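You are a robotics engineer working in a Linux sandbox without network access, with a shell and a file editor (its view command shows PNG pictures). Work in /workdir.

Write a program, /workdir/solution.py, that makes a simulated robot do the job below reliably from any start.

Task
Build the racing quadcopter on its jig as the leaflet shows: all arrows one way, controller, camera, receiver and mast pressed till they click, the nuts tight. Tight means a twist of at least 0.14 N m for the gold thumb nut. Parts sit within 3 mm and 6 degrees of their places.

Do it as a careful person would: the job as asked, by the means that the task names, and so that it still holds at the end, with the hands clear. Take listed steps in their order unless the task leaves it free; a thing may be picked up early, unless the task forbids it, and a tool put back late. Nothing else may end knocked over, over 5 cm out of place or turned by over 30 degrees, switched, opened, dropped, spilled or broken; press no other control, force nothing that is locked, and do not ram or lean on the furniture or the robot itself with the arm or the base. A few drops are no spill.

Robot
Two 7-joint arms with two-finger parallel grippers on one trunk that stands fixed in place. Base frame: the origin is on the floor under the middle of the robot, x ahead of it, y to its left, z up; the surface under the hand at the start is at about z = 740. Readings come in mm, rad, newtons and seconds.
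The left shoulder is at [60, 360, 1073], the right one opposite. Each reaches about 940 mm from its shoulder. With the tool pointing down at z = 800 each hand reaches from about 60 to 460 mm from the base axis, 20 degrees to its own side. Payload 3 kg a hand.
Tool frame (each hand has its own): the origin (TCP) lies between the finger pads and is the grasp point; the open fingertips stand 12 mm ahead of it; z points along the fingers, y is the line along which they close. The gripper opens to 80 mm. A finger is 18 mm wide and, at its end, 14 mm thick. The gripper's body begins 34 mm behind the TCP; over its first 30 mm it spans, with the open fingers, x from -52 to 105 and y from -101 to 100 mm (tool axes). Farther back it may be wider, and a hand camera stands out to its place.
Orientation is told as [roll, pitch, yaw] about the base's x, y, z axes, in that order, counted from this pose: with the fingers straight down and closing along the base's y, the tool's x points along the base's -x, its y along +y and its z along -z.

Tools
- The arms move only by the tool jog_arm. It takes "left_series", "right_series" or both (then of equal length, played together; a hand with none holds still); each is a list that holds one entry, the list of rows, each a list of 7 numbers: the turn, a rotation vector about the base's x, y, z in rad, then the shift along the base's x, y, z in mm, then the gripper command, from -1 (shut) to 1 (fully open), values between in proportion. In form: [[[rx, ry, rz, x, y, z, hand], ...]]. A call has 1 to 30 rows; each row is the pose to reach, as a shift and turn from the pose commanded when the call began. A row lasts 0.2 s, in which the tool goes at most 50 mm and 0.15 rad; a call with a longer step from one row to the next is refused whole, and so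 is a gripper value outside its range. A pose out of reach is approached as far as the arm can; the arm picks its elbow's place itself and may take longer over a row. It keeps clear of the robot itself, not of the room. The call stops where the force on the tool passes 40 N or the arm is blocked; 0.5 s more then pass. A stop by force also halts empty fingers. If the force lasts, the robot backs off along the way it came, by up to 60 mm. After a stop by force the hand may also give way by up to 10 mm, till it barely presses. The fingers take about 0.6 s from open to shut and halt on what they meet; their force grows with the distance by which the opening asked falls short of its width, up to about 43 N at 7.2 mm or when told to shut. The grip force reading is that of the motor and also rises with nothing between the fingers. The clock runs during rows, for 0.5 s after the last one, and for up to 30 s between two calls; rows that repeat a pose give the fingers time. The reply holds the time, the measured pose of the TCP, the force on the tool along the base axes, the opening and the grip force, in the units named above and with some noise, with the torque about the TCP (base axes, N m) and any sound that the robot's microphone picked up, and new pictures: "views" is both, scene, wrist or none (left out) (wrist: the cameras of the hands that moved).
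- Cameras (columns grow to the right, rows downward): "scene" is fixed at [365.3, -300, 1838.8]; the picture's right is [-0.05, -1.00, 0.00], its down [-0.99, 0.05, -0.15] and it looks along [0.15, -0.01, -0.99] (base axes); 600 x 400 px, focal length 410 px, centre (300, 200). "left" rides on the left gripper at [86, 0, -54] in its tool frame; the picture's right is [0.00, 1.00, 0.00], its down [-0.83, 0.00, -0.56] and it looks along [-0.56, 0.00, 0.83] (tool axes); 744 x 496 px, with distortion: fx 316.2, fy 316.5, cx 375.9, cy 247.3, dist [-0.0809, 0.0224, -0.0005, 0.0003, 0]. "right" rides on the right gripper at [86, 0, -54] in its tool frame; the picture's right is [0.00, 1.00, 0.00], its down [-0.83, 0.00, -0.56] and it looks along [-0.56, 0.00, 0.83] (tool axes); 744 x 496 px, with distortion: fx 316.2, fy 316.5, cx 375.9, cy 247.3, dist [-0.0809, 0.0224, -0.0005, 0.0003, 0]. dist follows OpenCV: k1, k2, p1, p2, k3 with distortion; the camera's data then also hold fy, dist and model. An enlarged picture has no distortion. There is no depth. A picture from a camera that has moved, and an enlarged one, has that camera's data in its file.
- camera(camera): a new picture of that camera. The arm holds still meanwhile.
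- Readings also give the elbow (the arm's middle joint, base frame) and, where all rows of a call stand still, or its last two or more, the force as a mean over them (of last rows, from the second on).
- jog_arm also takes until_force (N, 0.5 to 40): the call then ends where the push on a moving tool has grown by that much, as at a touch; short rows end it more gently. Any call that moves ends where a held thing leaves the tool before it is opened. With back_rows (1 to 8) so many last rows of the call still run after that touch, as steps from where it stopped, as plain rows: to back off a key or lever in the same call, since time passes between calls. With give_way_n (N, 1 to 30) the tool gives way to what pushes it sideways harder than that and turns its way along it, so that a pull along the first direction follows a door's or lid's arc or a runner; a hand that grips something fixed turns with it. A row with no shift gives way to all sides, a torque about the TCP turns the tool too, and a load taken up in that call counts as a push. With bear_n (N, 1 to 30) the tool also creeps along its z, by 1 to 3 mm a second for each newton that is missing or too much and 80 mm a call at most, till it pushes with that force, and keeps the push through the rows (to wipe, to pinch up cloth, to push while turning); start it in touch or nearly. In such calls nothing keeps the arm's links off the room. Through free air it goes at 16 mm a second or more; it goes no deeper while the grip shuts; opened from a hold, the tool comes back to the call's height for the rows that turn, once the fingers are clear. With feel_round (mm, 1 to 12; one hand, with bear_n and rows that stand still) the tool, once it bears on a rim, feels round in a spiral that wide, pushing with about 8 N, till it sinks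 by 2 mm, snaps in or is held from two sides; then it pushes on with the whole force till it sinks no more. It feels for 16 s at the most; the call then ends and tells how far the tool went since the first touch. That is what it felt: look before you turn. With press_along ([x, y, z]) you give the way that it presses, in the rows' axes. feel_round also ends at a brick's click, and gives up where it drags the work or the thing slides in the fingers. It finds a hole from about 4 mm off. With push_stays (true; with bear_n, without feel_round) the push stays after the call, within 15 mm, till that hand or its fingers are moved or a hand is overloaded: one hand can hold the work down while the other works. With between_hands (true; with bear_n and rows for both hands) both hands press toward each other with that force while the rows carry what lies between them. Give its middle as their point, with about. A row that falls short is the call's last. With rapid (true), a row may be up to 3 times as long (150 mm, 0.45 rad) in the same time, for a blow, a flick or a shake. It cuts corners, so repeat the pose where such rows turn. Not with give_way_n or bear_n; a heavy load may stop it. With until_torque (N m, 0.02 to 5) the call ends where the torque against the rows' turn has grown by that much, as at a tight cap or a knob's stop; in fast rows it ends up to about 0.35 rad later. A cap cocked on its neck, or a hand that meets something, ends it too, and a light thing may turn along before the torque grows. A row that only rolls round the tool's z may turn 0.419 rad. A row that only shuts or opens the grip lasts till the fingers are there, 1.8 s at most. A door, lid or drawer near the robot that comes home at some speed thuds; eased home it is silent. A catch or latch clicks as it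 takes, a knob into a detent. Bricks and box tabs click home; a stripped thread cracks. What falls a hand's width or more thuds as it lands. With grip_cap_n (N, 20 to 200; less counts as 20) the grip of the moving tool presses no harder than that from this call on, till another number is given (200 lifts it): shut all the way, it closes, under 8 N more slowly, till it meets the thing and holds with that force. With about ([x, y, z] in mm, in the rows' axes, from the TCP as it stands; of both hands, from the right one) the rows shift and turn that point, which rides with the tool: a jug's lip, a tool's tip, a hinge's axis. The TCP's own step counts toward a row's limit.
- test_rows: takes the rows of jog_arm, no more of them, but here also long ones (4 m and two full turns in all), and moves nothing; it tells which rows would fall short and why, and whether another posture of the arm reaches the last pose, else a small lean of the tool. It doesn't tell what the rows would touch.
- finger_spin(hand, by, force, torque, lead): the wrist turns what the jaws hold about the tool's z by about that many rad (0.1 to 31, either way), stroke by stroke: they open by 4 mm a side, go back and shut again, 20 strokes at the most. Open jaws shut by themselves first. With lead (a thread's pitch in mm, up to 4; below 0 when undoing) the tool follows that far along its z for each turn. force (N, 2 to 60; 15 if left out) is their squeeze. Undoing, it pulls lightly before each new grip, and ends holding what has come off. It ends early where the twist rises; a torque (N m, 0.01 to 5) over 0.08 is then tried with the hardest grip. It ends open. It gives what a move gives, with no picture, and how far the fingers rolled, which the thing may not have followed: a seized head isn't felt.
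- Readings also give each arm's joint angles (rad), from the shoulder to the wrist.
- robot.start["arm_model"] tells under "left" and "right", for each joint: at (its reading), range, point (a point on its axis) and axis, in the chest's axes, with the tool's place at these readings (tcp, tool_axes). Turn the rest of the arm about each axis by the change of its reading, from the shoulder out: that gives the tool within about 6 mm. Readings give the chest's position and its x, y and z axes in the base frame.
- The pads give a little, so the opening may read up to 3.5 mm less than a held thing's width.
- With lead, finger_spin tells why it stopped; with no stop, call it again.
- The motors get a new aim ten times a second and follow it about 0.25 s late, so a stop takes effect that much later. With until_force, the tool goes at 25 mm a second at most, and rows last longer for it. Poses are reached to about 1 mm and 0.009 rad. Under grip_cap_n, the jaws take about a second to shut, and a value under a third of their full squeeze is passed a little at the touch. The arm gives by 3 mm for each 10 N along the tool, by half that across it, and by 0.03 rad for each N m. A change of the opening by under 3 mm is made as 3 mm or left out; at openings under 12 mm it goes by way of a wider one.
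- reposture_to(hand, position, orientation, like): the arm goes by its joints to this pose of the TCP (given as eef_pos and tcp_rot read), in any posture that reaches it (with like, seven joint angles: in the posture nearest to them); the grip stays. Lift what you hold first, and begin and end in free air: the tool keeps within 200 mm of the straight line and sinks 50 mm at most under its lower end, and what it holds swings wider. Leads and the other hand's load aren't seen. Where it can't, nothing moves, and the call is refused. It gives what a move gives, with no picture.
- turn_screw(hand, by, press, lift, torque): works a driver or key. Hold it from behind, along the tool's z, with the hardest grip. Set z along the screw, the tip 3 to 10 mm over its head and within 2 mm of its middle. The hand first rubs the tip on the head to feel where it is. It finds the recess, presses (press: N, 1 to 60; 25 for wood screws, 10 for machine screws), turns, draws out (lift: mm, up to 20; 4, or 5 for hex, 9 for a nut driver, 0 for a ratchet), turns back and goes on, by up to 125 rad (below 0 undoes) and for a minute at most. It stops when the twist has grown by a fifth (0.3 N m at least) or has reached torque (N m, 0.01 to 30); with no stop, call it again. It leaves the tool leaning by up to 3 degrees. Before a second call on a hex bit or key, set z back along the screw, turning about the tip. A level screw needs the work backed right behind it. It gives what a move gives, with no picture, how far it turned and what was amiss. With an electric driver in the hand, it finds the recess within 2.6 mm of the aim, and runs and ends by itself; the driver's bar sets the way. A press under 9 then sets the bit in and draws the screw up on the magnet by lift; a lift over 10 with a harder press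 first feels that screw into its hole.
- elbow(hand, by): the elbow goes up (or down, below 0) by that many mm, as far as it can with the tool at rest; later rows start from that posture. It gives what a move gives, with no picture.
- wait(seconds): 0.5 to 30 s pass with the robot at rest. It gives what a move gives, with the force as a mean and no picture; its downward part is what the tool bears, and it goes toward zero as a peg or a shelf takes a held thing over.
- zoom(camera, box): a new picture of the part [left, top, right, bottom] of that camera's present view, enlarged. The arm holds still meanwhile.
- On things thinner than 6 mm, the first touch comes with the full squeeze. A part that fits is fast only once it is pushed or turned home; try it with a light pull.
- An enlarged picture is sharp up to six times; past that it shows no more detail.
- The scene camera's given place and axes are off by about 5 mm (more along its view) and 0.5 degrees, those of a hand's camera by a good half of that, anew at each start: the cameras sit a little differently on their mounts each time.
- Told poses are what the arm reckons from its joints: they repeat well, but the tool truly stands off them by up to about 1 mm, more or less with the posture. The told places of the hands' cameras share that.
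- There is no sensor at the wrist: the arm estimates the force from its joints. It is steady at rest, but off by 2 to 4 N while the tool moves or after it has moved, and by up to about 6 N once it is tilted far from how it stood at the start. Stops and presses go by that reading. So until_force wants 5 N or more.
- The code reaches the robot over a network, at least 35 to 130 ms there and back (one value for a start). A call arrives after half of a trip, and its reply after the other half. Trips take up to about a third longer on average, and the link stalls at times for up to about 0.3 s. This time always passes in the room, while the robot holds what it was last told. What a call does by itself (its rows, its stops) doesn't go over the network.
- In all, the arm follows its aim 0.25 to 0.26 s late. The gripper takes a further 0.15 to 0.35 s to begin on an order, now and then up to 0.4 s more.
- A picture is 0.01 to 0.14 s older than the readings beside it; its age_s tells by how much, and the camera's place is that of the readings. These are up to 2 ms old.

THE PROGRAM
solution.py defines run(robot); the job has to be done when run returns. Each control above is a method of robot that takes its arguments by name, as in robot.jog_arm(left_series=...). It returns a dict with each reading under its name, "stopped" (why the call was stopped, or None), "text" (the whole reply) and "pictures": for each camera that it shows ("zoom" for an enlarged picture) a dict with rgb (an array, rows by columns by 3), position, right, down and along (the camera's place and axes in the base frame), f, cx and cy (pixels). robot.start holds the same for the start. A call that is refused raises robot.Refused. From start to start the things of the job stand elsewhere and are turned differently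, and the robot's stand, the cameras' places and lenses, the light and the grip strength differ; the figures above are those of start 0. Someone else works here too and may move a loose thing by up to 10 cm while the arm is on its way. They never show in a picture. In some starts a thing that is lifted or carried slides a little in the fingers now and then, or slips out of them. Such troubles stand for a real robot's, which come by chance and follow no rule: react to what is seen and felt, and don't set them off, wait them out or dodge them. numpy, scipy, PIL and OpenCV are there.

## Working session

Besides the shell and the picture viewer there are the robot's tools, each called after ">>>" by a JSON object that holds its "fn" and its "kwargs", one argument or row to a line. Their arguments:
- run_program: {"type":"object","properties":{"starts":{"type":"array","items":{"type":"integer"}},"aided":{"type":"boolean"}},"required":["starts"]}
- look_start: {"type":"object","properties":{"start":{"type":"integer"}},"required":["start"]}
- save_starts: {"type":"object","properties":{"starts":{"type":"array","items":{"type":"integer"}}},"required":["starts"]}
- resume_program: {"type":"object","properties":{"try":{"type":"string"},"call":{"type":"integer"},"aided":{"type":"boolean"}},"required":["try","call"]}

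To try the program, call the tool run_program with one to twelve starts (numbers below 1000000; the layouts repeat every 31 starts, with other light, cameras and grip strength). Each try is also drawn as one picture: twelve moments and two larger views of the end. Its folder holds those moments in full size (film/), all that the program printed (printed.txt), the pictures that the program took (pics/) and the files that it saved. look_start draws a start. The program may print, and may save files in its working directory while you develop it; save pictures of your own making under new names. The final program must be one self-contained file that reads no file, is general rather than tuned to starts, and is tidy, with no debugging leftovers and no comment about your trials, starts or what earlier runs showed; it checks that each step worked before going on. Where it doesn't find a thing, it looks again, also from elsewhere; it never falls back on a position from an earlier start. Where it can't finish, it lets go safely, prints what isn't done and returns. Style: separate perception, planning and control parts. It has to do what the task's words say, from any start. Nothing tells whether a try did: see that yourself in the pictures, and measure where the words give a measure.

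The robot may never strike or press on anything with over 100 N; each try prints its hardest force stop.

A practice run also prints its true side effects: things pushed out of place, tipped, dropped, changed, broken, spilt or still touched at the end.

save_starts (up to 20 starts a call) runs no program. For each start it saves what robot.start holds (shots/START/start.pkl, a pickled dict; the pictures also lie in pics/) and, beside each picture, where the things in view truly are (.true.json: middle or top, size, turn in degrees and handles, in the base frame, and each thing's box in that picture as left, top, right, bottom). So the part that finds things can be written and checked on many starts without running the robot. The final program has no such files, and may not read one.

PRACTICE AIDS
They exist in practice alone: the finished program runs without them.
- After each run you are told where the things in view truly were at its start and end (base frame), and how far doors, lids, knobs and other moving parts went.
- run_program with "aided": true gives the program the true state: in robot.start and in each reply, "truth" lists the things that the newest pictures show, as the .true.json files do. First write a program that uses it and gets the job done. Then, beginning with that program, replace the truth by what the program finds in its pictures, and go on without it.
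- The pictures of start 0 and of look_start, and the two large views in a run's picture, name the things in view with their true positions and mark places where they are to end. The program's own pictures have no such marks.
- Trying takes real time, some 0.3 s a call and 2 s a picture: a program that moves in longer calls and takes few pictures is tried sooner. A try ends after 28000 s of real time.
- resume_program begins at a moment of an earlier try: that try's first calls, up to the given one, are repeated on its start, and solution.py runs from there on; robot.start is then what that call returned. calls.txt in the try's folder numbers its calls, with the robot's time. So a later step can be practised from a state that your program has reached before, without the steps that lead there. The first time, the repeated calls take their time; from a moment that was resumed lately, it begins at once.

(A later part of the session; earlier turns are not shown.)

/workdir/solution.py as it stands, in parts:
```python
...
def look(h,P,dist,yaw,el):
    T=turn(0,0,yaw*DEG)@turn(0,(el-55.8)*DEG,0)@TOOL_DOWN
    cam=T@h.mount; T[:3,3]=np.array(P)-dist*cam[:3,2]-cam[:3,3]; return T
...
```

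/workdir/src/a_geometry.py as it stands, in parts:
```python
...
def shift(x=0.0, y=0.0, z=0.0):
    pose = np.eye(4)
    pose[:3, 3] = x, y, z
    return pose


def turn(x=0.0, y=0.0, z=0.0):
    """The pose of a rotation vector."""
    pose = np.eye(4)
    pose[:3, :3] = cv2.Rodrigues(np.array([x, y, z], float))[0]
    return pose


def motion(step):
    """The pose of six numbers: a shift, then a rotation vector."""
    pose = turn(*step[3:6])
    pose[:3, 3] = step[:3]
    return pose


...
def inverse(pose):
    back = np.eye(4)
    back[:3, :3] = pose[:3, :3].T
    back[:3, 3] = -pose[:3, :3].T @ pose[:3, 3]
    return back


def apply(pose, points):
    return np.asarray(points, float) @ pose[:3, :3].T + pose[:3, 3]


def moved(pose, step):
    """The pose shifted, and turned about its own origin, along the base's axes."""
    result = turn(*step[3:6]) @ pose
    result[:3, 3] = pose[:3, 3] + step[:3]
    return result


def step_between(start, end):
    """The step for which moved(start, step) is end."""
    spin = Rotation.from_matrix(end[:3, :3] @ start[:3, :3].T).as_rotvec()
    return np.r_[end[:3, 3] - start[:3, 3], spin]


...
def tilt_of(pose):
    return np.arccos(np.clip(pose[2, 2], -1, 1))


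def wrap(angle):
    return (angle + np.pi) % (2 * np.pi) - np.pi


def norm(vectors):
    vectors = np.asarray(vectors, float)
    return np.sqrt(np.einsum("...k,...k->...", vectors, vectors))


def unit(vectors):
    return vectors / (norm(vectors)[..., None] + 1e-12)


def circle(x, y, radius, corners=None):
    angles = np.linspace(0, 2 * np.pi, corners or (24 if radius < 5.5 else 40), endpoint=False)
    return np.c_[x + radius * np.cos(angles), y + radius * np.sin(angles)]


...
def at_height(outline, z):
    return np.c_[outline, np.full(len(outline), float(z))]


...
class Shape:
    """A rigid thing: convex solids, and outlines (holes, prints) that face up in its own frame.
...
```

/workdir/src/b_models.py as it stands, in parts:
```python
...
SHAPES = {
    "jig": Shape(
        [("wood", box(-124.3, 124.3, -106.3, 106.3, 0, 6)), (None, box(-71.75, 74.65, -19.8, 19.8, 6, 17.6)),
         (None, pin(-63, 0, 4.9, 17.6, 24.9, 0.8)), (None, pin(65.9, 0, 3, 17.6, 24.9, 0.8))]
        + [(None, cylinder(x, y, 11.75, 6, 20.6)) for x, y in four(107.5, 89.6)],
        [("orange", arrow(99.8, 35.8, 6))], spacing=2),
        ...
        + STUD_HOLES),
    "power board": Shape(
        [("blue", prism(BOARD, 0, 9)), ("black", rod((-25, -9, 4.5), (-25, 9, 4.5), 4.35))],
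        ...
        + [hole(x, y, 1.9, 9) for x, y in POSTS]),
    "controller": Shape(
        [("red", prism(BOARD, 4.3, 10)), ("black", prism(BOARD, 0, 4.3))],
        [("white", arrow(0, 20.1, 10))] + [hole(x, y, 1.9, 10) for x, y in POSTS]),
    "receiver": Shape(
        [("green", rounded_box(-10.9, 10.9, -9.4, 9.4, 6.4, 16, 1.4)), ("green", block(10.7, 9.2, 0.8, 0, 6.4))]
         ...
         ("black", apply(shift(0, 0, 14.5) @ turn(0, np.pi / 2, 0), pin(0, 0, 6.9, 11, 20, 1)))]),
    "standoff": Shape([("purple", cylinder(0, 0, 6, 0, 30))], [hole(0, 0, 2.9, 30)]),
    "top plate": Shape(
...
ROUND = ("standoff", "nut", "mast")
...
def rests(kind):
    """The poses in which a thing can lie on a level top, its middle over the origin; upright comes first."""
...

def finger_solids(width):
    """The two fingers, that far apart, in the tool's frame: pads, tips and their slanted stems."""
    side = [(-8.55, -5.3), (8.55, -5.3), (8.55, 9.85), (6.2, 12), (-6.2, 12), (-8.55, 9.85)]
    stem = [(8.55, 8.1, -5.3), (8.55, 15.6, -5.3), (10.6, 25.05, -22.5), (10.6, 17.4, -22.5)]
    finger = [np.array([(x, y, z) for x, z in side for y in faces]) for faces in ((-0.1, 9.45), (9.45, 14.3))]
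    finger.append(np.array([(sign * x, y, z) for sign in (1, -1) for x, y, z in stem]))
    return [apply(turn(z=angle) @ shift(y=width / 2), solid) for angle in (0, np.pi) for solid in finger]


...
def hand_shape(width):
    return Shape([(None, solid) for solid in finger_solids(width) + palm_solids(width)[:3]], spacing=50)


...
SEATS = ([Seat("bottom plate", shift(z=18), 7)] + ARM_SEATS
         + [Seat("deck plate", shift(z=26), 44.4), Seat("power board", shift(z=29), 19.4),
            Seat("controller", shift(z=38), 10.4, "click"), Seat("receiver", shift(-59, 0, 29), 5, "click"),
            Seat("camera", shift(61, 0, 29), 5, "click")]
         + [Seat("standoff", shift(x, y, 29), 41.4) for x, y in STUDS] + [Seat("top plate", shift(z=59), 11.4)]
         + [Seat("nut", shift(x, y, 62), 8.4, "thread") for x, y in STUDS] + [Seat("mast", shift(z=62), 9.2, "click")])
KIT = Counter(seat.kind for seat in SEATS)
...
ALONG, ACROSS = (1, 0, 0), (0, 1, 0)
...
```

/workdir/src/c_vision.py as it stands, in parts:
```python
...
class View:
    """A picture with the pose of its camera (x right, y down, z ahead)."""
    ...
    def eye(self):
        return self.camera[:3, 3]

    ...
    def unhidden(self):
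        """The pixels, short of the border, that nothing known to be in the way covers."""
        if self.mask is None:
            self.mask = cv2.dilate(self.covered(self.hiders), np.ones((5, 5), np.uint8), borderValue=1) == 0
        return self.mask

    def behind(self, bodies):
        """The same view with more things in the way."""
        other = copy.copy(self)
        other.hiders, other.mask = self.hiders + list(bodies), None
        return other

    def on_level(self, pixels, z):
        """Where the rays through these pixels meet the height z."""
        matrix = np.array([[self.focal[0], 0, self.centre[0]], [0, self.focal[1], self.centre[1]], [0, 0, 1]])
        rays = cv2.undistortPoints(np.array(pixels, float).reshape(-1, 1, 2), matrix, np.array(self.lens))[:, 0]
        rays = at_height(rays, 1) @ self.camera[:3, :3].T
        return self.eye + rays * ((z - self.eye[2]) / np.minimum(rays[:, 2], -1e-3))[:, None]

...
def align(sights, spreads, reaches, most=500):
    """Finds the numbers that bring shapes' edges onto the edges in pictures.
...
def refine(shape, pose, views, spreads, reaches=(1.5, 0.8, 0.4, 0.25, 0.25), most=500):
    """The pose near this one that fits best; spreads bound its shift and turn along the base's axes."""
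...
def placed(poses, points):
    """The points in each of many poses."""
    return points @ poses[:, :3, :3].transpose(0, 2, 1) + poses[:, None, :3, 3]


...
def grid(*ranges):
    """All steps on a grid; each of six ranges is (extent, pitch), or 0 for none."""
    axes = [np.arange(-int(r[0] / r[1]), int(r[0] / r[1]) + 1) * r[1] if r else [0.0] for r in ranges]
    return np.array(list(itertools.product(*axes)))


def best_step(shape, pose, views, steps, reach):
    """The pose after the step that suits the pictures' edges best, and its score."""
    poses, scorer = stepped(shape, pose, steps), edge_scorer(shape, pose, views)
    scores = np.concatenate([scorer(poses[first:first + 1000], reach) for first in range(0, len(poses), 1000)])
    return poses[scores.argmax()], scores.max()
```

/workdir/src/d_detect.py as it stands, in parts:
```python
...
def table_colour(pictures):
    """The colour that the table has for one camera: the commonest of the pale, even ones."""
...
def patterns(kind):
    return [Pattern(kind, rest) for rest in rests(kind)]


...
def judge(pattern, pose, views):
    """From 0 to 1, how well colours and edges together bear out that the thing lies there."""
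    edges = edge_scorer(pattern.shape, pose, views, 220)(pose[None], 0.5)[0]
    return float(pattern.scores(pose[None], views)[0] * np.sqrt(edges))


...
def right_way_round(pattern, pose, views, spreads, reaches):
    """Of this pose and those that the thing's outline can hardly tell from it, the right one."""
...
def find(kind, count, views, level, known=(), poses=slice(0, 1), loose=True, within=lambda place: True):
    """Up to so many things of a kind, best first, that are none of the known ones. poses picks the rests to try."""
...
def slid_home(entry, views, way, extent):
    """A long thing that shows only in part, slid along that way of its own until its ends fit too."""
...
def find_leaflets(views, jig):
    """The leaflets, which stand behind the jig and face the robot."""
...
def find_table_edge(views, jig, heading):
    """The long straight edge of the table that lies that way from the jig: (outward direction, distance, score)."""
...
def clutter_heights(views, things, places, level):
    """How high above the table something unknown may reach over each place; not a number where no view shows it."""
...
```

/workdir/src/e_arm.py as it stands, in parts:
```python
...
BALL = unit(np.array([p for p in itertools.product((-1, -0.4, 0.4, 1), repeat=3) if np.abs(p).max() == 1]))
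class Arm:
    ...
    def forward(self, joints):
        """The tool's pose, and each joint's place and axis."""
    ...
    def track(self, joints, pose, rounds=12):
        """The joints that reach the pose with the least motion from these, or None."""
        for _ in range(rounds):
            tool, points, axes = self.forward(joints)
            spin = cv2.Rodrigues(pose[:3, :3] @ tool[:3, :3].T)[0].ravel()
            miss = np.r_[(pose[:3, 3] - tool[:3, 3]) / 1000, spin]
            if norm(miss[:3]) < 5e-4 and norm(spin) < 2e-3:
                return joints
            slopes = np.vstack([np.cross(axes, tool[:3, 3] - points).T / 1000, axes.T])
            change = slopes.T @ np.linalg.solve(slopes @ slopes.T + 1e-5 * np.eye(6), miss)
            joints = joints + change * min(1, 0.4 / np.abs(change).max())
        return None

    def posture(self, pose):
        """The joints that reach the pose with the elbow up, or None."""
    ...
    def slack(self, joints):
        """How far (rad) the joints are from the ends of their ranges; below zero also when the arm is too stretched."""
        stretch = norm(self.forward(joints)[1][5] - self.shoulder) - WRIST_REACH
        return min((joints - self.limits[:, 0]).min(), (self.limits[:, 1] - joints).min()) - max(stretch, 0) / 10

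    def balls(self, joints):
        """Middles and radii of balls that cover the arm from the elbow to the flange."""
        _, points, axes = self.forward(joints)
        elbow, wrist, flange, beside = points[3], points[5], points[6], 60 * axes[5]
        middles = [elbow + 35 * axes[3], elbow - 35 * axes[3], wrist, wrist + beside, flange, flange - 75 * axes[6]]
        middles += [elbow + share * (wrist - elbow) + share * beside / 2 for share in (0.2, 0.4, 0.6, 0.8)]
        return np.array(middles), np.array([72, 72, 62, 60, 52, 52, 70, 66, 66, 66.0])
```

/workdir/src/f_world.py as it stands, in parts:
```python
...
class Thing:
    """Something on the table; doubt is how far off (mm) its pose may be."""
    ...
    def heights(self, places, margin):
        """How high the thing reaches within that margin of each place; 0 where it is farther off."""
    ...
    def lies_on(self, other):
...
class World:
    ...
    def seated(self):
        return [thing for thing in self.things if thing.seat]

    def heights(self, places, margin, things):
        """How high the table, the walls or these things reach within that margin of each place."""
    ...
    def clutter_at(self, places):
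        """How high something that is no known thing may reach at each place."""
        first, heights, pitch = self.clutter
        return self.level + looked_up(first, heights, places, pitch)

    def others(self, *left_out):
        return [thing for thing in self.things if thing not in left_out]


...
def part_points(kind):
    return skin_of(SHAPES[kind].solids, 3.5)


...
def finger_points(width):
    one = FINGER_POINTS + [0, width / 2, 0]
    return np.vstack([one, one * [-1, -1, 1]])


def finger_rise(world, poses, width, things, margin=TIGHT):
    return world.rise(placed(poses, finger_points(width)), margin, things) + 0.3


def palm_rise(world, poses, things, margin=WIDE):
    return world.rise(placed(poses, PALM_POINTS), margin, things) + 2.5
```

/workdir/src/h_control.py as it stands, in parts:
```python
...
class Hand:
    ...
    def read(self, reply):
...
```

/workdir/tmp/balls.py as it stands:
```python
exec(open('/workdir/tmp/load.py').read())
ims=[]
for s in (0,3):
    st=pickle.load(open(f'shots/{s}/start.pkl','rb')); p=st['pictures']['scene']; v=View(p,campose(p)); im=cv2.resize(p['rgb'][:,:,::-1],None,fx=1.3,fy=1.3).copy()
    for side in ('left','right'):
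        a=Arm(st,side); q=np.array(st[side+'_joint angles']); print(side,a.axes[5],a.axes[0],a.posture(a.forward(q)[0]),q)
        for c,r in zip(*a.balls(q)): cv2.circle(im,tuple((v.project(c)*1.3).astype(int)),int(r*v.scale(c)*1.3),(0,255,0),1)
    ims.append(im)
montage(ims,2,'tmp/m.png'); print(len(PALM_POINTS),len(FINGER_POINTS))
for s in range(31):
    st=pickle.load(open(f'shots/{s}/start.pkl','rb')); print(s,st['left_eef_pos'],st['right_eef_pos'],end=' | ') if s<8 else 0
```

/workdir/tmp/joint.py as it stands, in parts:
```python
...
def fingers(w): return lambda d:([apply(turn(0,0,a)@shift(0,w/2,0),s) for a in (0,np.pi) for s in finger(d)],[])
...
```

View /workdir/tmp/m.png

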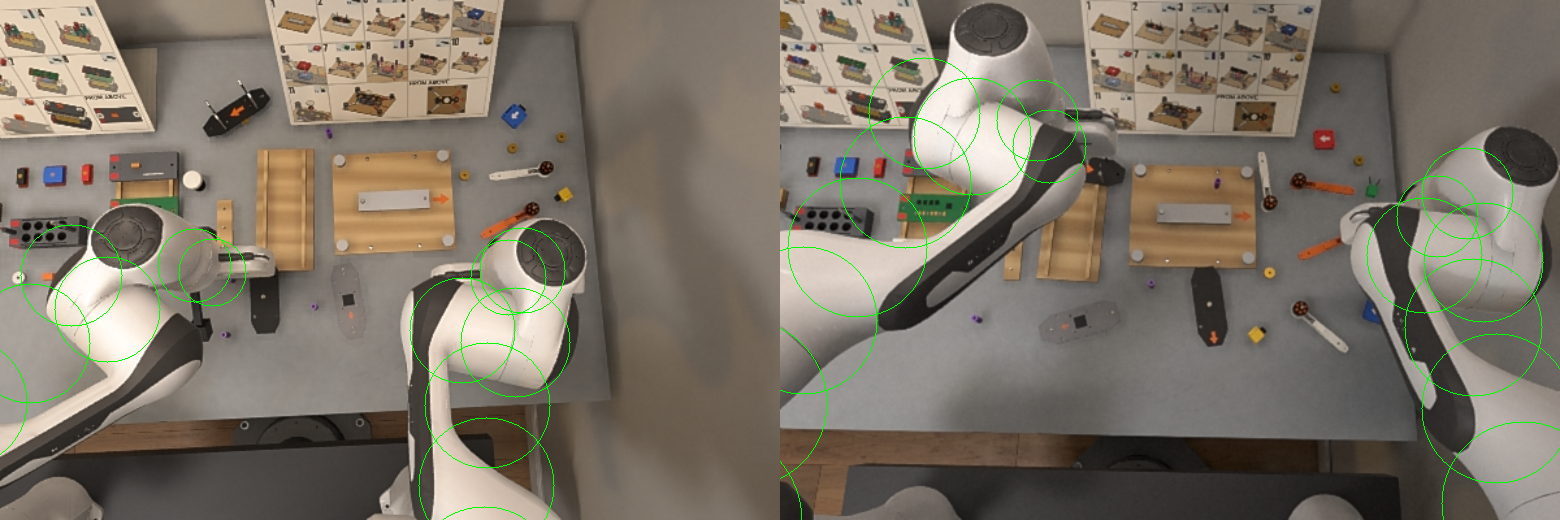

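```bash
cd /workdir && python3 - <<'EOF'
s=open('src/e_arm.py').read()
i=s.index("        elbow, wrist, flange, beside")
s=s[:i]+'''        elbow, wrist, flange, beside = points[3], points[5], points[6], 72 * axes[5] * self.axes[0, 2]
        middles = [elbow + 45 * axes[3], elbow - 45 * axes[3], wrist, wrist + beside]
        middles += [flange - height * axes[6] for height in (20, 85, 150)]
        middles += [elbow + share * (wrist - elbow) + aside * beside
                    for share, aside in ((0.2, 0), (0.4, 0.2), (0.6, 0.7), (0.8, 1))]
        return np.array(middles), np.array([72, 72, 64, 62, 52, 54, 58, 72, 68, 60, 56.0])
'''
open('src/e_arm.py','w').write(s)
EOF
python3 tmp/balls.py >/dev/null
cat > src/g_plan.py <<'EOF'
# =====================================================================================
# Planning, part 3: routes, grasps, and places to set a part down
# =====================================================================================

Grasp = namedtuple("Grasp", "pose opening pinch firm cost")
Load = namedtuple("Load", "thing hold")  # a part in the hand, and its pose in the tool's frame
LEANS = np.array([0, 15, -15, 28, -26, 40, 50]) * DEG  # about the closing line; above zero the camera goes up
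LEAN_AT_RELEASE = {"standoff": 9 * DEG, "mast": 9 * DEG, "nut": 15 * DEG, "camera": 20 * DEG, "receiver": 20 * DEG,
                   "controller": 30 * DEG, "power board": 30 * DEG}
STRIDE, SWING = 46.0, 0.14  # the longest step and turn of one row


def raised(pose, height):
    return shift(z=height) @ pose


def heading_of(tool):
    return np.arctan2(-tool[0, 1], tool[1, 1])


def leg(start, end, long_way=False):
    """Rows that lead straight from one pose to another, start and end gently, and turn the short or the long way."""
    yaw = wrap(heading_of(end) - heading_of(start))
    yaw -= long_way * np.copysign(2 * np.pi, yaw)
    tip = step_between(start, turn(z=-yaw) @ end)[3:]
    travel = end[:3, 3] - start[:3, 3]
    length = max(norm(travel) / STRIDE, np.hypot(yaw, norm(tip)) / SWING, 0.01)
    steps = np.array([0.45] + [1.0] * max(0, int(np.ceil(length - 0.9))) + [0.45] * int(length > 0.45))
    rows = []
    for share in np.cumsum(steps) / steps.sum():
        rows.append(turn(z=share * yaw) @ turn(*share * tip) @ start)
        rows[-1][:3, 3] = start[:3, 3] + share * travel
    return rows


class Planner:
    """Plans for one arm. The balls of the other arm, which stands still, are in beside."""

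    def __init__(self, world, arm):
        self.world, self.arm, self.beside = world, arm, (np.zeros((0, 3)), np.zeros(0))

    def arm_clear(self, joints):
        middles, radii = self.arm.balls(joints)
        points = (middles[:, None] + radii[:, None, None] * BALL).reshape(-1, 3)
        tool = self.arm.forward(joints)[0]
        middles = np.vstack([middles, apply(tool, [(0, -55, -60), (0, 55, -60), (65, 0, -60)])])
        gaps = norm(middles[:, None] - self.beside[0]) - np.r_[radii, 65, 65, 50][:, None] - self.beside[1]
        return gaps.min(initial=99) > 40 and self.world.rise(points, WIDE, self.world.things) < -5

    def reaches(self, pose):
        joints = self.arm.posture(pose)
        return joints is not None and self.arm.slack(joints) > 0.22 and self.arm_clear(joints)

    def simulate(self, joints, rows):
        """The joints at the end of the rows, or None where the arm would not get through."""
        least = min(0.12, self.arm.slack(joints) - 0.01)
        clear = self.arm_clear(joints)
        for number, row in enumerate(rows):
            joints = self.arm.track(joints, row)
            if joints is None or self.arm.slack(joints) < least:
                return None
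            if clear and (len(rows) - number) % 2 and not self.arm_clear(joints):
                return None
        return joints

    def headroom(self, poses, width, load, margin=ROOMY):
        """How far the hand, with its load, has to go up at each pose to pass over everything."""
        poses, things = np.array(poses), self.world.others(load and load.thing)
        points = [finger_points(width)[::3], PALM_POINTS[::2]]
        points += [apply(load.hold, part_points(load.thing.kind))] if load else []
        return self.world.rise(placed(poses, np.vstack(points)), margin, things) + margin

    def route(self, start, joints, end, width, load=None, onward=()):
        """Rows from start to end that touch nothing, and after which the arm can go onward; or None."""
        middle = (start[:3, 3] + end[:3, 3]) / 2
        ends = max(start[2, 3], end[2, 3])
        for long_way, back, height in itertools.product((False, True), (0, 130), (0, ends, ends + 45, ends + 140)):
            above = [raised(pose, max(0, height - pose[2, 3])) for pose in (start, end)]
            across = leg(*above, long_way)
            if back:
                way = unit((self.world.jig.middle - [200, 0, 0] - middle) * [1, 1, 0]) * back
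                across = [shift(*way * np.sin(np.pi * share)) @ row
                          for share, row in zip(np.linspace(0, 1, len(across) + 1)[1:], across)]
            dense = [moved(a, step_between(a, b) * share) for a, b in zip([above[0]] + across, across)
                     for share in (0.33, 0.67, 1)]
            if self.headroom(dense, width, load, WIDE).max() > -2:
                continue
            far = [pose for pose in dense if min(norm((pose - other)[:2, 3]) for other in above) > 25]
            if far and self.headroom(far, width, load).max() > 0:
                continue
            rows = leg(start, above[0]) + [above[0]] if above[0][2, 3] > start[2, 3] + 0.5 else []
            for row in across:
                rows += subdivided((rows or [start])[-1], row)
            rows += [above[1]] + leg(above[1], end) if above[1][2, 3] > end[2, 3] + 0.5 else []
            if self.simulate(joints, rows + list(onward)) is not None:
                return rows
        return None

    def viewpoint(self, grasp):
        """The pose, a little way back from the grasp, from which the open hand's camera looks at the part."""
        for pose in (grasp.pose @ shift(z=-50), raised(grasp.pose, 50)):
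            rise = self.headroom([pose], FULLY_OPEN, None, WIDE)[0] + 4
            if rise < 45:
                return raised(pose, max(0, rise))
        return None

    def hover(self, pose, width, load, least=10.0):
        """The pose straight above this one from which the hand can set off."""
        for height in np.arange(least, 130, 8):
            if self.headroom([raised(pose, height)], width, load, WIDE)[0] < -3:
                return raised(pose, height)
        return raised(pose, 130)


def subdivided(start, end):
    step = step_between(start, end)
    count = int(max(norm(step[:3]) / 49, norm(step[3:]) / 0.147)) + 1
    return [moved(start, step * k / count) for k in range(1, count + 1)]


def tool_frame(across, ahead):
    pose = np.eye(4)
    ahead = unit(ahead - (ahead @ across) * across)
    pose[:3, :3] = np.c_[np.cross(across, ahead), across, ahead]
    return pose


def pinch_poses(pose, pinch):
    """Each way to set the fingers at this pinch of a part: the tool's pose, its lean, and whether it is square on."""
    point, upright = apply(pose, pinch.point), pose[2, 2] > 0.85
    lines = np.outer((1, -1), unit(np.array(pinch.axis, float))) if pinch.axis else at_height(circle(0, 0, 1, 24), 0)
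    for across in lines @ pose[:3, :3].T:
        if abs(across[2]) > (0.45 if pinch.axis or upright else 0.14):
            continue
        if upright:
            yield shift(*point) @ tool_frame(across, -pose[:3, 2]) @ shift(z=pinch.sink - 12), 0.0, True
        for closing in [unit(across * [1, 1, 0])] * (abs(across[2]) < 0.27) + [across] * (abs(across[2]) > 0.14):
            for lean in LEANS[int(pose[2, 2] > 0.9995):]:
                inset = shift(4.5 * np.clip(lean / 0.5, -1, 1), 0, pinch.sink * (1 - 0.3 * abs(lean)) - 12)
                yield shift(*point) @ tool_frame(closing, -UP) @ turn(y=-lean) @ inset, lean, False


def grasps(world, thing, things):
    """The grasps of a part at which the hand touches none of these things, cheapest first."""
    found = []
    for pinch in PINCHES[thing.kind]:
        options = list(pinch_poses(thing.pose, pinch))
        if not options:
            continue
        poses = np.array([option[0] for option in options])
        depth = apply(thing.pose, pinch.point)[2] - placed(poses, finger_solids(pinch.width)[0][:, :] )[..., 2].min(1)
        depth = np.minimum(depth, apply(thing.pose, pinch.point)[2]
                           - placed(poses, finger_solids(pinch.width)[3])[..., 2].min(1) + 20 * np.abs(poses[:, 2, 1]))
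        shut = np.maximum(finger_rise(world, poses, pinch.width, things), palm_rise(world, poses, things + [thing]))
        todo = np.flatnonzero(shut < depth - pinch.least + 1e-6)
        for play, price in ((13, 0.0), (7.5, 0.5)):
            opening = min(pinch.width + play, FULLY_OPEN)
            if not len(todo):
                break
            rise = np.maximum(shut[todo], finger_rise(world, poses[todo], opening, things + [thing])).clip(0)
            fits = rise < (depth - pinch.least)[todo] + 1e-6
            chosen, rise, todo = todo[fits], rise[fits], todo[~fits]
            if not len(chosen):
                continue
            final = poses[chosen].copy()
            final[:, 2, 3] += rise
            palm = placed(final, PALM_POINTS[::3])
            price = price + 0.5 * (finger_rise(world, final, opening, things, WIDE) > 1)
            price = price + 0.5 * (palm_rise(world, final, things, ROOMY) > -3)
            price = price + 1.5 * ((world.clutter_at(palm) > palm[..., 2]).sum(1) > 2)
            for pose, index, extra in zip(final, chosen, price + rise / 8):
                _, lean, square = options[index]
                found.append(Grasp(pose, opening, pinch, square and pinch.cost < 1, pinch.cost + abs(lean) * 1.5 + extra))
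    return sorted(found, key=lambda grasp: grasp.cost)


def seat_options(world, seat, load, width):
    """The ways to bring a part to its seat, as (cost, tool pose, opening at which to let go), cheapest first."""
    spins = np.linspace(0, 2 * np.pi, 24, endpoint=False) if seat.kind in ROUND else [0]
    poses = np.array([world.jig.pose @ seat.pose @ turn(z=spin) @ inverse(load.hold) for spin in spins])
    things = world.others(load.thing)
    shut = np.maximum(finger_rise(world, poses, width, things), palm_rise(world, poses, things))
    options = {}
    for play, price in ((5, 1.0), (8, 0.4), (13, 0.0)):
        opening = min(width + play, FULLY_OPEN)
        rise = np.maximum(shut, finger_rise(world, poses, opening, things))
        price = price + 0.5 * (finger_rise(world, poses, opening, things, WIDE) > 0.5)
        options.update({k: (price[k], poses[k], opening) for k in np.flatnonzero(rise < 0.6)})
    return sorted(options.values(), key=lambda option: option[0])


def rest_of(kind, pose):
    """The number of the rest that this pose is nearest to."""
    if kind in ROUND:
        return int(np.argmin([abs(rest[2, 2] - pose[2, 2]) for rest in rests(kind)]))
    return int(np.argmax([rest[2, :3] @ pose[2, :3] for rest in rests(kind)]))


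@functools.cache
def turns_to_upright(kind):
    """For each rest of a part, how many times it has to be set down anew until it stands upright."""
    ups = [rest[2, :3] for rest in rests(kind)]
    lines = [unit(np.array(pinch.axis or ALONG, float)) for pinch in PINCHES[kind]]
    counts = [0] + [4] * (len(ups) - 1)
    for _, (a, b) in itertools.product(range(3), itertools.permutations(range(len(ups)), 2)):
        if ups[a] @ ups[b] > -0.3 and any(abs(line @ ups[a]) < 0.3 and abs(line @ ups[b]) < 0.3 for line in lines):
            counts[a] = min(counts[a], counts[b] + 1)
    return counts


def releases(level, load, opening):
    """The ways to set the load down at the origin of a bare table, as (turns to upright left, cost, part pose)."""
    kind, found = load.thing.kind, []
    hand = np.vstack([finger_points(opening)[::2] - 0, PALM_POINTS[::3]])
    margins = np.where(hand[:, 2] < -33, 3.0, 0.2)
    for number, rest in enumerate(rests(kind)):
        if kind in ROUND and number:
            down = inverse(load.hold)[:2, 2]
            rest = rest @ turn(z=np.arctan2(-rest[2, 1], -rest[2, 0]) - np.arctan2(down[1], down[0]))
        tool = rest @ inverse(load.hold)
        if abs(tool[2, 1]) > 0.45:
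            continue
        for lean in np.arange(0, LEAN_AT_RELEASE.get(kind, 6 * DEG) + 1e-6, 3 * DEG):
            pose = turn(*tool[:3, 1] * lean * np.sign(np.cross(tool[:3, 2], -UP) @ tool[:3, 1])) @ rest
            pose = raised(pose, -apply(pose, load.thing.shape.corners)[:, 2].min())
            drop = max(0.0, (margins - apply(pose @ inverse(load.hold), hand)[:, 2]).max())
            if drop < (2.5 if load.thing.shape.radius < 50 else 7) and (pose @ inverse(load.hold))[2, 2] < -0.35:
                found.append((turns_to_upright(kind)[number], 4 * lean + drop / 3, raised(pose, level + drop), rest))
                break
    return sorted(found, key=lambda release: release[:2])


def free_spots(world, thing, shoulders):
    """Places on the bare table, within easy reach from these shoulders, that have room for a part; best first."""
    jig, pitch = world.jig.middle, 5.0
    places = np.stack(np.mgrid[jig[0] - 340:jig[0] + 220:pitch, jig[1] - 420:jig[1] + 520:pitch], -1)
    taken = world.heights(places, WIDE, world.others(thing)) > world.level + 1
    taken |= world.clutter_at(places) > world.level + 1
    taken |= (np.abs(places - jig[:2]) < np.abs(world.jig.high - jig)[:2] + 15).all(-1)
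    room = distance_transform_edt(np.pad(~taken, 1))[1:-1, 1:-1] * pitch
    reach = np.max([norm(places - shoulder[:2]) for shoulder in shoulders], axis=0)
    cost = (-np.minimum(room - 0.8 * thing.shape.radius, 40) / 12 + np.maximum(reach - 680, 0) / 30
            + norm(places - thing.middle[:2]) / 600 + norm(places - jig[:2]) / 400)
    cost[(room < min(thing.shape.radius, 34) + 4) | (reach > 840)] = np.inf
    spots = []
    while len(spots) < 14 and np.isfinite(cost.min()):
        spots.append(places[np.unravel_index(cost.argmin(), cost.shape)])
        cost[norm(places - spots[-1]) < 30] = np.inf
    return spots
EOF
```

```text
(no output)
```

View /workdir/tmp/m.png

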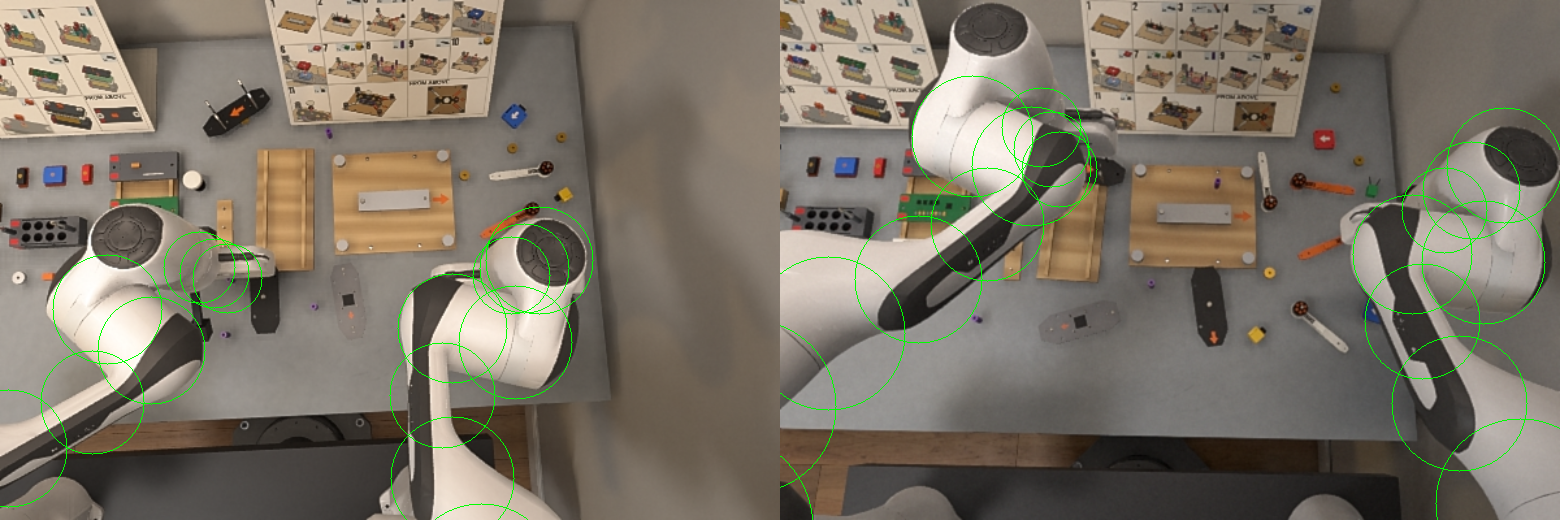

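```bash
cd /workdir && python3 - <<'EOF'
s=open('src/e_arm.py').read()
s=s.replace("        _, points, axes = self.forward(joints)\n        elbow, wrist","        tool, points, axes = self.forward(joints)\n        elbow, wrist").replace("flange - height * axes[6]","flange - height * tool[:3, 2]")
open('src/e_arm.py','w').write(s)
s=open('src/c_vision.py').read()
s=s.replace('''    def on_level(self, pixels, z):''','''    def within(self, frame):
        """The same view, for poses that are given in that frame."""
        self.unhidden()
        other = copy.copy(self)
        other.camera = inverse(frame) @ self.camera
        return other

    def on_level(self, pixels, z):''')
open('src/c_vision.py','w').write(s)
s=open('src/g_plan.py').read()
s=s.replace("norm(step[:3]) / 49, norm(step[3:]) / 0.147","norm(step[:3]) / 49.5, norm(step[3:]) / 0.148")
open('src/g_plan.py','w').write(s)
EOF
cat > src/h_control.py <<'EOF'
# =====================================================================================
# Control, part 1: an arm with its gripper and camera
# =====================================================================================

def camera_pose(picture):
    pose = shift(*picture["position"])
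    axes = np.array([picture["right"], picture["down"], picture["along"]]).T
    pose[:3, :3] = Rotation.from_matrix(axes).as_matrix()
    return pose


class Hand:
    """Moves count from the measured pose, so that each one also makes up for what the one before fell short."""

    def __init__(self, robot, side):
        self.robot, self.side, self.arm = robot, side, Arm(robot.start, side)
        self.read(robot.start)
        self.opening, self.load = FULLY_OPEN, None
        picture = robot.start["pictures"][side]
        self.mount = inverse(self.pose) @ camera_pose(picture)
        self.lens, self.neutral = View(picture, np.eye(4)), table_colour([picture["rgb"]])

    def read(self, reply):
        def reading(name):
            return np.array(reply[f"{self.side}_{name}"], float)

        self.pose = np.eye(4)
        self.pose[:3, :3] = Rotation.from_euler("xyz", reading("tcp_rot")).as_matrix() @ TOOL_DOWN[:3, :3]
        self.pose[:3, 3] = reading("eef_pos")
        self.joints, self.width, self.force = reading("joint angles"), float(reading("width")), reading("force")
        self.text, self.stopped = reply["text"], reply["stopped"]
        log.reply(self, reply)  #dev

    def use(self, tool, **arguments):
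        self.read(getattr(self.robot, tool)(hand=self.side, **arguments))

    def jog(self, steps, **options):
        """One call with these steps (a shift, then a turn) from the present aim. Returns why it stopped, or None."""
        grip = float(np.clip(2 * self.opening / FULLY_OPEN - 1, -1, 1))
        rows = [[float(number) for number in (*step[3:], *step[:3], grip)] for step in steps]
        log.call(self, rows, options)  #dev
        self.read(self.robot.jog_arm(**{f"{self.side}_series": [rows]}, **options))
        return self.stopped

    def follow(self, poses, **options):
        """Goes through the poses. Returns why it did not get to the last one, or None."""
        poses = list(poses)
        while poses:
            poses = subdivided(self.pose, poses[0]) + poses[1:]
            steps = [step_between(self.pose, pose) for pose in poses[:30]]
            steps = list(itertools.takewhile(lambda step: norm(step[3:]) < 2.9, steps))
            if self.jog(steps, **options):
                return self.stopped
            miss, poses = step_between(self.pose, poses[len(steps) - 1]), poses[len(steps):]
            if norm(miss[:3]) > 15 or norm(miss[3:]) > 0.12:
                return "the arm fell short"
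        return None

    def go(self, pose, **options):
        return self.follow(leg(self.pose, pose), **options)

    def creep(self, pose, stride, **options):
        """Goes straight to the pose in rows of about that length."""
        step = step_between(self.pose, pose)
        count = int(np.clip(np.ceil(max(norm(step[:3]) / stride, norm(step[3:]) / 0.05)), 1, 30))
        return self.jog([step * (k + 1) / count for k in range(count)], **options)

    def hold_still(self, rows=1):
        self.jog(np.zeros((rows, 6)))

    def grip(self, opening):
        self.opening = opening
        self.hold_still()

    def look(self, around=None):
        """A picture; enlarged to show these points, if any are given."""
        camera = self.pose @ self.mount
        if around is None:
            picture = self.robot.camera(camera=self.side)["pictures"][self.side]
        else:
            pixels = np.clip(self.lens.pixels(apply(inverse(camera), around)), 0, self.lens.size)
            share = np.clip((np.ptp(pixels, axis=0) / self.lens.size).max(), 1 / 6, 0.999)
            half = share * self.lens.size / 2
            middle = np.clip((pixels.min(0) + pixels.max(0)) / 2, half, self.lens.size - half)
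            edges = np.r_[middle - half, middle + half].tolist()
            picture = self.robot.zoom(camera=self.side, box=edges)["pictures"]["zoom"]
        view = View(picture, camera, [(hand_shape(round(self.width)), self.pose)], self.neutral)
        log.view(self, view, picture)  #dev
        return view
EOF
cat > src/i_sense.py <<'EOF'
# =====================================================================================
# Perception, part 3: keeping the world up to date from pictures
# =====================================================================================

SURE = 0.53  # the score from which a thing counts as seen
FINGERS = Shape([(None, solid) for solid in finger_solids(FULLY_OPEN)])
SEARCH_ORDER = ("bottom plate", "top plate", "deck plate", "orange arm", "white arm", "mast", "power board",
                "controller", "receiver", "camera", "standoff", "nut")


def mount_from_fingers(view, tool):
    """Where the camera truly sits on the tool, from a picture of the open fingers."""
    view = view.within(tool)
    view.hiders, view.mask = [], None
    steps = grid((7, 0.5), (7, 0.5), (9, 1.5), 0, 0, 0)
    steps[:, :3] = steps[:, :3] @ view.camera[:3, :3].T
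    rough = best_step(FINGERS, np.eye(4), [view], steps, 0.3)[0]
    fit = refine(FINGERS, rough, [view], [2, 2, 2, 0.001, 0.001, 0.001], (1, 0.6, 0.4))
    view.camera = inverse(fit.pose) @ view.camera
    return view, fit.score


def calibrate(mounts, finger_views, shots, jig):
    """Refines the cameras' mounts and the jig's pose together. A shot is (number of its mount, tool pose, view)."""
    def mount(k, numbers):
        return mounts[k] @ motion(numbers[6 * k + 6:6 * k + 12])

    sights = [(FINGERS, view, lambda numbers, k=k: inverse(mount(k, numbers))) for k, view in enumerate(finger_views)]
    sights += [(SHAPES["jig"], view, lambda numbers, k=k, tool=tool: inverse(tool @ mount(k, numbers)) @ moved(jig, numbers))
               for k, tool, view in shots]
    spreads = np.r_[3, 3, 1, 0.001, 0.001, 0.02, np.tile([1, 1, 1, 0.006, 0.006, 0.006], len(mounts))]
    numbers, score, _ = align(sights, spreads, (4, 2.5, 1.5, 1, 0.6, 0.4), 400)
    return [mount(k, numbers) for k in range(len(mounts))], moved(jig, numbers), score


def in_work_area(world, place):
    inside = all(place @ out < distance for out, distance in world.walls)
    return inside and -450 < place[0] - world.jig.middle[0] < 420 and abs(place[1] - world.jig.middle[1]) < 560


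def hidden_by(views, things):
    return [view.behind([thing.body for thing in things]) for view in views]


def find_furniture(world, views):
    """Adds the leaflets and the walls behind the table's edges."""
    world.things += [Thing("leaflet", entry.pose, 5 + 30 * (entry.score < 0.55)) for entry in find_leaflets(views, world.jig.pose)]
    views = hidden_by(views, world.things[1:])
    for heading in (-np.pi / 2, 0):
        out, distance, score = find_table_edge(views, world.jig.pose, heading)
        if score > 0.3:
            world.walls.append((out, distance - 4))


def find_parts(world, views, kinds=SEARCH_ORDER, fallen=False):
    """Adds those parts of these kinds that are not yet known."""
    views = hidden_by(views, [thing for thing in world.things if thing.kind == "leaflet" or "plate" in thing.kind])
    for kind in kinds:
        missing = KIT.get(kind, 1) - sum(thing.kind == kind for thing in world.things)
        lying = slice(0, None if fallen else {"camera": 3, "standoff": 2}.get(kind, 1))
        for entry in find(kind, missing, views, world.level, world.things, lying, kind in KIT,
                          lambda place: in_work_area(world, place)) if missing else []:
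            entry = slid_home(entry, views, np.array(ALONG), 80) if kind == "rack" else entry
            log("found", kind, apply(entry.pose, SHAPES[kind].middle).round(), round(entry.score, 2), round(tilt_of(entry.pose) / DEG))  #dev
            if entry.score > (SURE if kind in KIT else 0.42):
                world.things.append(Thing(kind, entry.pose, 2.0))
                views = hidden_by(views, world.things[-1:]) if "plate" in kind else views


def find_clutter(world, views):
    pitch, first = 5.0, np.array([30, -180])
    places = (np.stack(np.mgrid[:200, :340], -1) + first) * pitch
    views = hidden_by(views, [thing for thing in world.things if thing.kind == "leaflet"])
    heights = clutter_heights(views, world.things, places.reshape(-1, 2), world.level).reshape(places.shape[:2])
    heights = cv2.morphologyEx(np.nan_to_num(heights, nan=5).astype(np.float32), cv2.MORPH_OPEN, np.ones((2, 2), np.uint8))
    world.clutter = first - 1, np.pad(cv2.dilate(heights, np.ones((3, 3), np.uint8)), 1), pitch


def laid_flat(kind, pose, level, eye):
    """The nearest pose in which the thing rests on that level, moved along the line of sight."""
    shape, rest = SHAPES[kind], rests(kind)[rest_of(kind, pose)]
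    up = rest[2, :3]
    if kind in ROUND and abs(up[2]) < 0.9:
        up = np.r_[unit(pose[2, :2]) * norm(up[:2]), up[2]]
    axis, middle = np.cross(pose[:3, :3] @ up, UP), apply(pose, shape.middle)
    pose = shift(*middle) @ turn(*unit(axis) * np.arcsin(min(norm(axis), 1))) @ shift(*-middle) @ pose
    ray = middle - eye
    return shift(*ray * (level - apply(pose, shape.corners)[:, 2].min()) / ray[2]) @ pose


def close_fit(world, thing, pose, view):
    """A loose part's pose near this one in a close picture, flat on what lies under it if that fits, and its score."""
    kind, shape = thing.kind, thing.shape
    spins = 0 if kind in ROUND and pose[2, 2] > 0.9 else (0.11, max(0.02, 1.2 / shape.radius))
    rough = best_step(shape, pose, [view], grid((6, 1.2), (6, 1.2), 0, 0, 0, spins), 0.7)[0]
    fits = [refine(shape, start, [view], [3, 3, 2.5, 0.1, 0.1, 0.1], reaches, 300)
            for start, reaches in ((rough, (1.5, 1, 0.6, 0.4, 0.3)), (pose, (5, 3, 2, 1.2, 0.7, 0.4, 0.3)))]
    best = max(fits, key=lambda fit: fit.score)
    under = world.heights(apply(best.pose, part_points(kind))[:, :2], 0, [
        other for other in world.others(thing) if other.low[2] < apply(best.pose, shape.corners)[:, 2].min() + 1
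        and other.kind != "leaflet" and (other.kind not in KIT or thing.lies_on(other))])
    flats = [refine(shape, laid_flat(kind, best.pose, level, view.eye), [view], [2, 2, 0.15, 0.001, 0.001, 0.1],
                    (1.5, 0.8, 0.4, 0.3), 300) for level in {world.level, *np.percentile(under, (30, 80), method="nearest")}]
    flat_fit = max(flats, key=lambda fit: fit.score)
    log("  close", kind, round(best.score, 2), round(flat_fit.score, 2), round(tilt_of(best.pose) / DEG, 1))  #dev
    best = flat_fit if flat_fit.score > 0.88 * best.score else best
    pattern = patterns(kind)[rest_of(kind, best.pose)]
    pose = right_way_round(pattern, best.pose, [view], [1, 1, 0.3, 0.01, 0.01, 0.05], (1, 0.6, 0.3))
    return pose, judge(pattern, pose, [view])


def centred(load, grasp):
    """The load as the closing fingers leave it: square between their pads."""
    hold, pinch = load.hold, grasp.pinch
    point = apply(hold, pinch.point)
    if pinch.axis:
        line = hold[:3, :3] @ unit(np.array(pinch.axis, float))
        spin = np.cross(line * np.sign(line[1]), ACROSS) * ([0, 0, 1] if "plate" in load.thing.kind else 1)
    else:
        spin = np.cross(hold[:3, 2], hold[:3, 2] * [1, 0, 1])
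    return Load(load.thing, shift(*point * [1, 0, 1]) @ turn(*spin) @ shift(*-point) @ hold)


def held_fit(view, tool, load):
    """The load with its pose in the fingers as the picture shows it, and a score. It may have slid."""
    shape, view = load.thing.shape, view.within(tool)
    thin = 0.03 if "plate" in load.thing.kind else 0.006
    best = refine(shape, load.hold, [view], [1.0, 0.3, 0.25, thin, 0.012, 0.008], (1.5, 0.8, 0.4, 0.25, 0.2))
    rough = best_step(shape, load.hold, [view], grid((12, 1), 0, (8, 1), 0, (0.36, max(0.03, 1 / shape.radius)), 0), 0.5)[0]
    slid = refine(shape, rough, [view], [2, 0.5, 2, 0.03, 0.06, 0.02], (1.5, 1, 0.6, 0.4, 0.25, 0.2))
    log("  held", load.thing.kind, round(best.score, 2), step_between(load.hold, best.pose) * [1, 1, 1, 57, 57, 57], round(slid.score, 2), step_between(load.hold, slid.pose) * [1, 1, 1, 57, 57, 57])  #dev
    best = slid if slid.score > best.score + 0.07 else best
    return Load(load.thing, best.pose), best.score


@functools.lru_cache(maxsize=2)
def build_shape(count):
    """The jig with the first so many parts on it, as one shape."""
    members = [(SHAPES["jig"], np.eye(4))] + [(SHAPES[seat.kind], seat.pose) for seat in SEATS[:count]]
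    return Shape([(None, apply(pose, solid.corners)) for shape, pose in members for solid in shape.solids],
                 [(None, apply(pose, mark)) for shape, pose in members for _, mark in shape.marks])


def build_fit(world, view):
    """The jig's pose as this picture shows the jig and what is built on it."""
    shape = build_shape(len(world.seated()))
    fit = refine(shape, world.jig.pose, [view], [1, 1, 0.25, 0.001, 0.001, 0.005], (1.5, 0.8, 0.4, 0.25), 2500)
    log("  build", round(fit.score, 2), step_between(world.jig.pose, fit.pose) * [1, 1, 1, 57, 57, 57])  #dev
    return fit
EOF
cat > devlog.py <<'EOF'
import pickle, time, numpy as np
class Log:
    def __init__(s): s.f=open('log.txt','w'); s.c=open('calls_log.txt','w'); s.t=0; s.n=0; s.calls=0; s.truth=None; s.t0=time.time(); s.keep=False; s.seen={}
    def __call__(s,*a):
        line=f'{s.t:6.1f} '+' '.join(map(str,a)); print(line,file=s.f,flush=True); print(line,file=s.c,flush=True)
    def say(s,*a): s(*a); print(f'{s.t:.0f}',*a)
    def call(s,hand,rows,options):
        print(f'   jog {hand.side} n={len(rows)} last={np.round(rows[-1],2)} {options}',file=s.c)
    def reply(s,hand,reply):
        s.t=reply['t']; s.truth=reply.get('truth')
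        extra=[l for l in reply['text'].split('\n') if not l.startswith(('t:','left_','right_','chest'))]
        print(f'   -> {s.t:.1f} {hand.side[0]} {hand.pose[:3,3].round(2)} F{hand.force} w{hand.width} q{hand.joints[[2,6]]}',reply['stopped'] or '',[e for e in extra if e and e!=reply['stopped']] or '',{k:v for k,v in reply.items() if k not in('stopped','text','t','pictures','truth','arm_model') and not k.startswith(('chest',)) and k.split('_',1)[-1] not in('eef_pos','tcp_rot','force','wrist_torque','width','finger_force','joint angles','elbow')} or '',file=s.c,flush=True)
    def view(s,hand,view,picture):
        s.n+=1; w=s.world
        pickle.dump(dict(pic={k:v for k,v in picture.items() if k!='rgb'},rgb=__import__('cv2').imencode('.png',view.rgb)[1],camera=view.camera,tool=hand.pose,width=hand.width,side=hand.side,neutral=hand.neutral,t=s.t,
            things=[(t.kind,t.pose,t.doubt,bool(t.seat)) for t in w.things],level=w.level,walls=w.walls,load=hand.load and (hand.load.thing.kind,hand.load.hold)),open(f'v{s.n:03d}.pkl','wb'))
        print(f'   view {s.n}',file=s.c); print(f'   view {s.n}',file=s.f)
EOF
python3 - <<'EOF'
s=open('/workdir/src/b_models.py').read()
if 'TOOL_DOWN' not in s:
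    s=s.replace("def finger_solids(width):","TOOL_DOWN = np.diag([-1.0, 1.0, -1.0, 1.0])\nFULLY_OPEN = 80.0\n\n\ndef finger_solids(width):")
open('/workdir/src/b_models.py','w').write(s)
EOF
```

```text
(no output)
```

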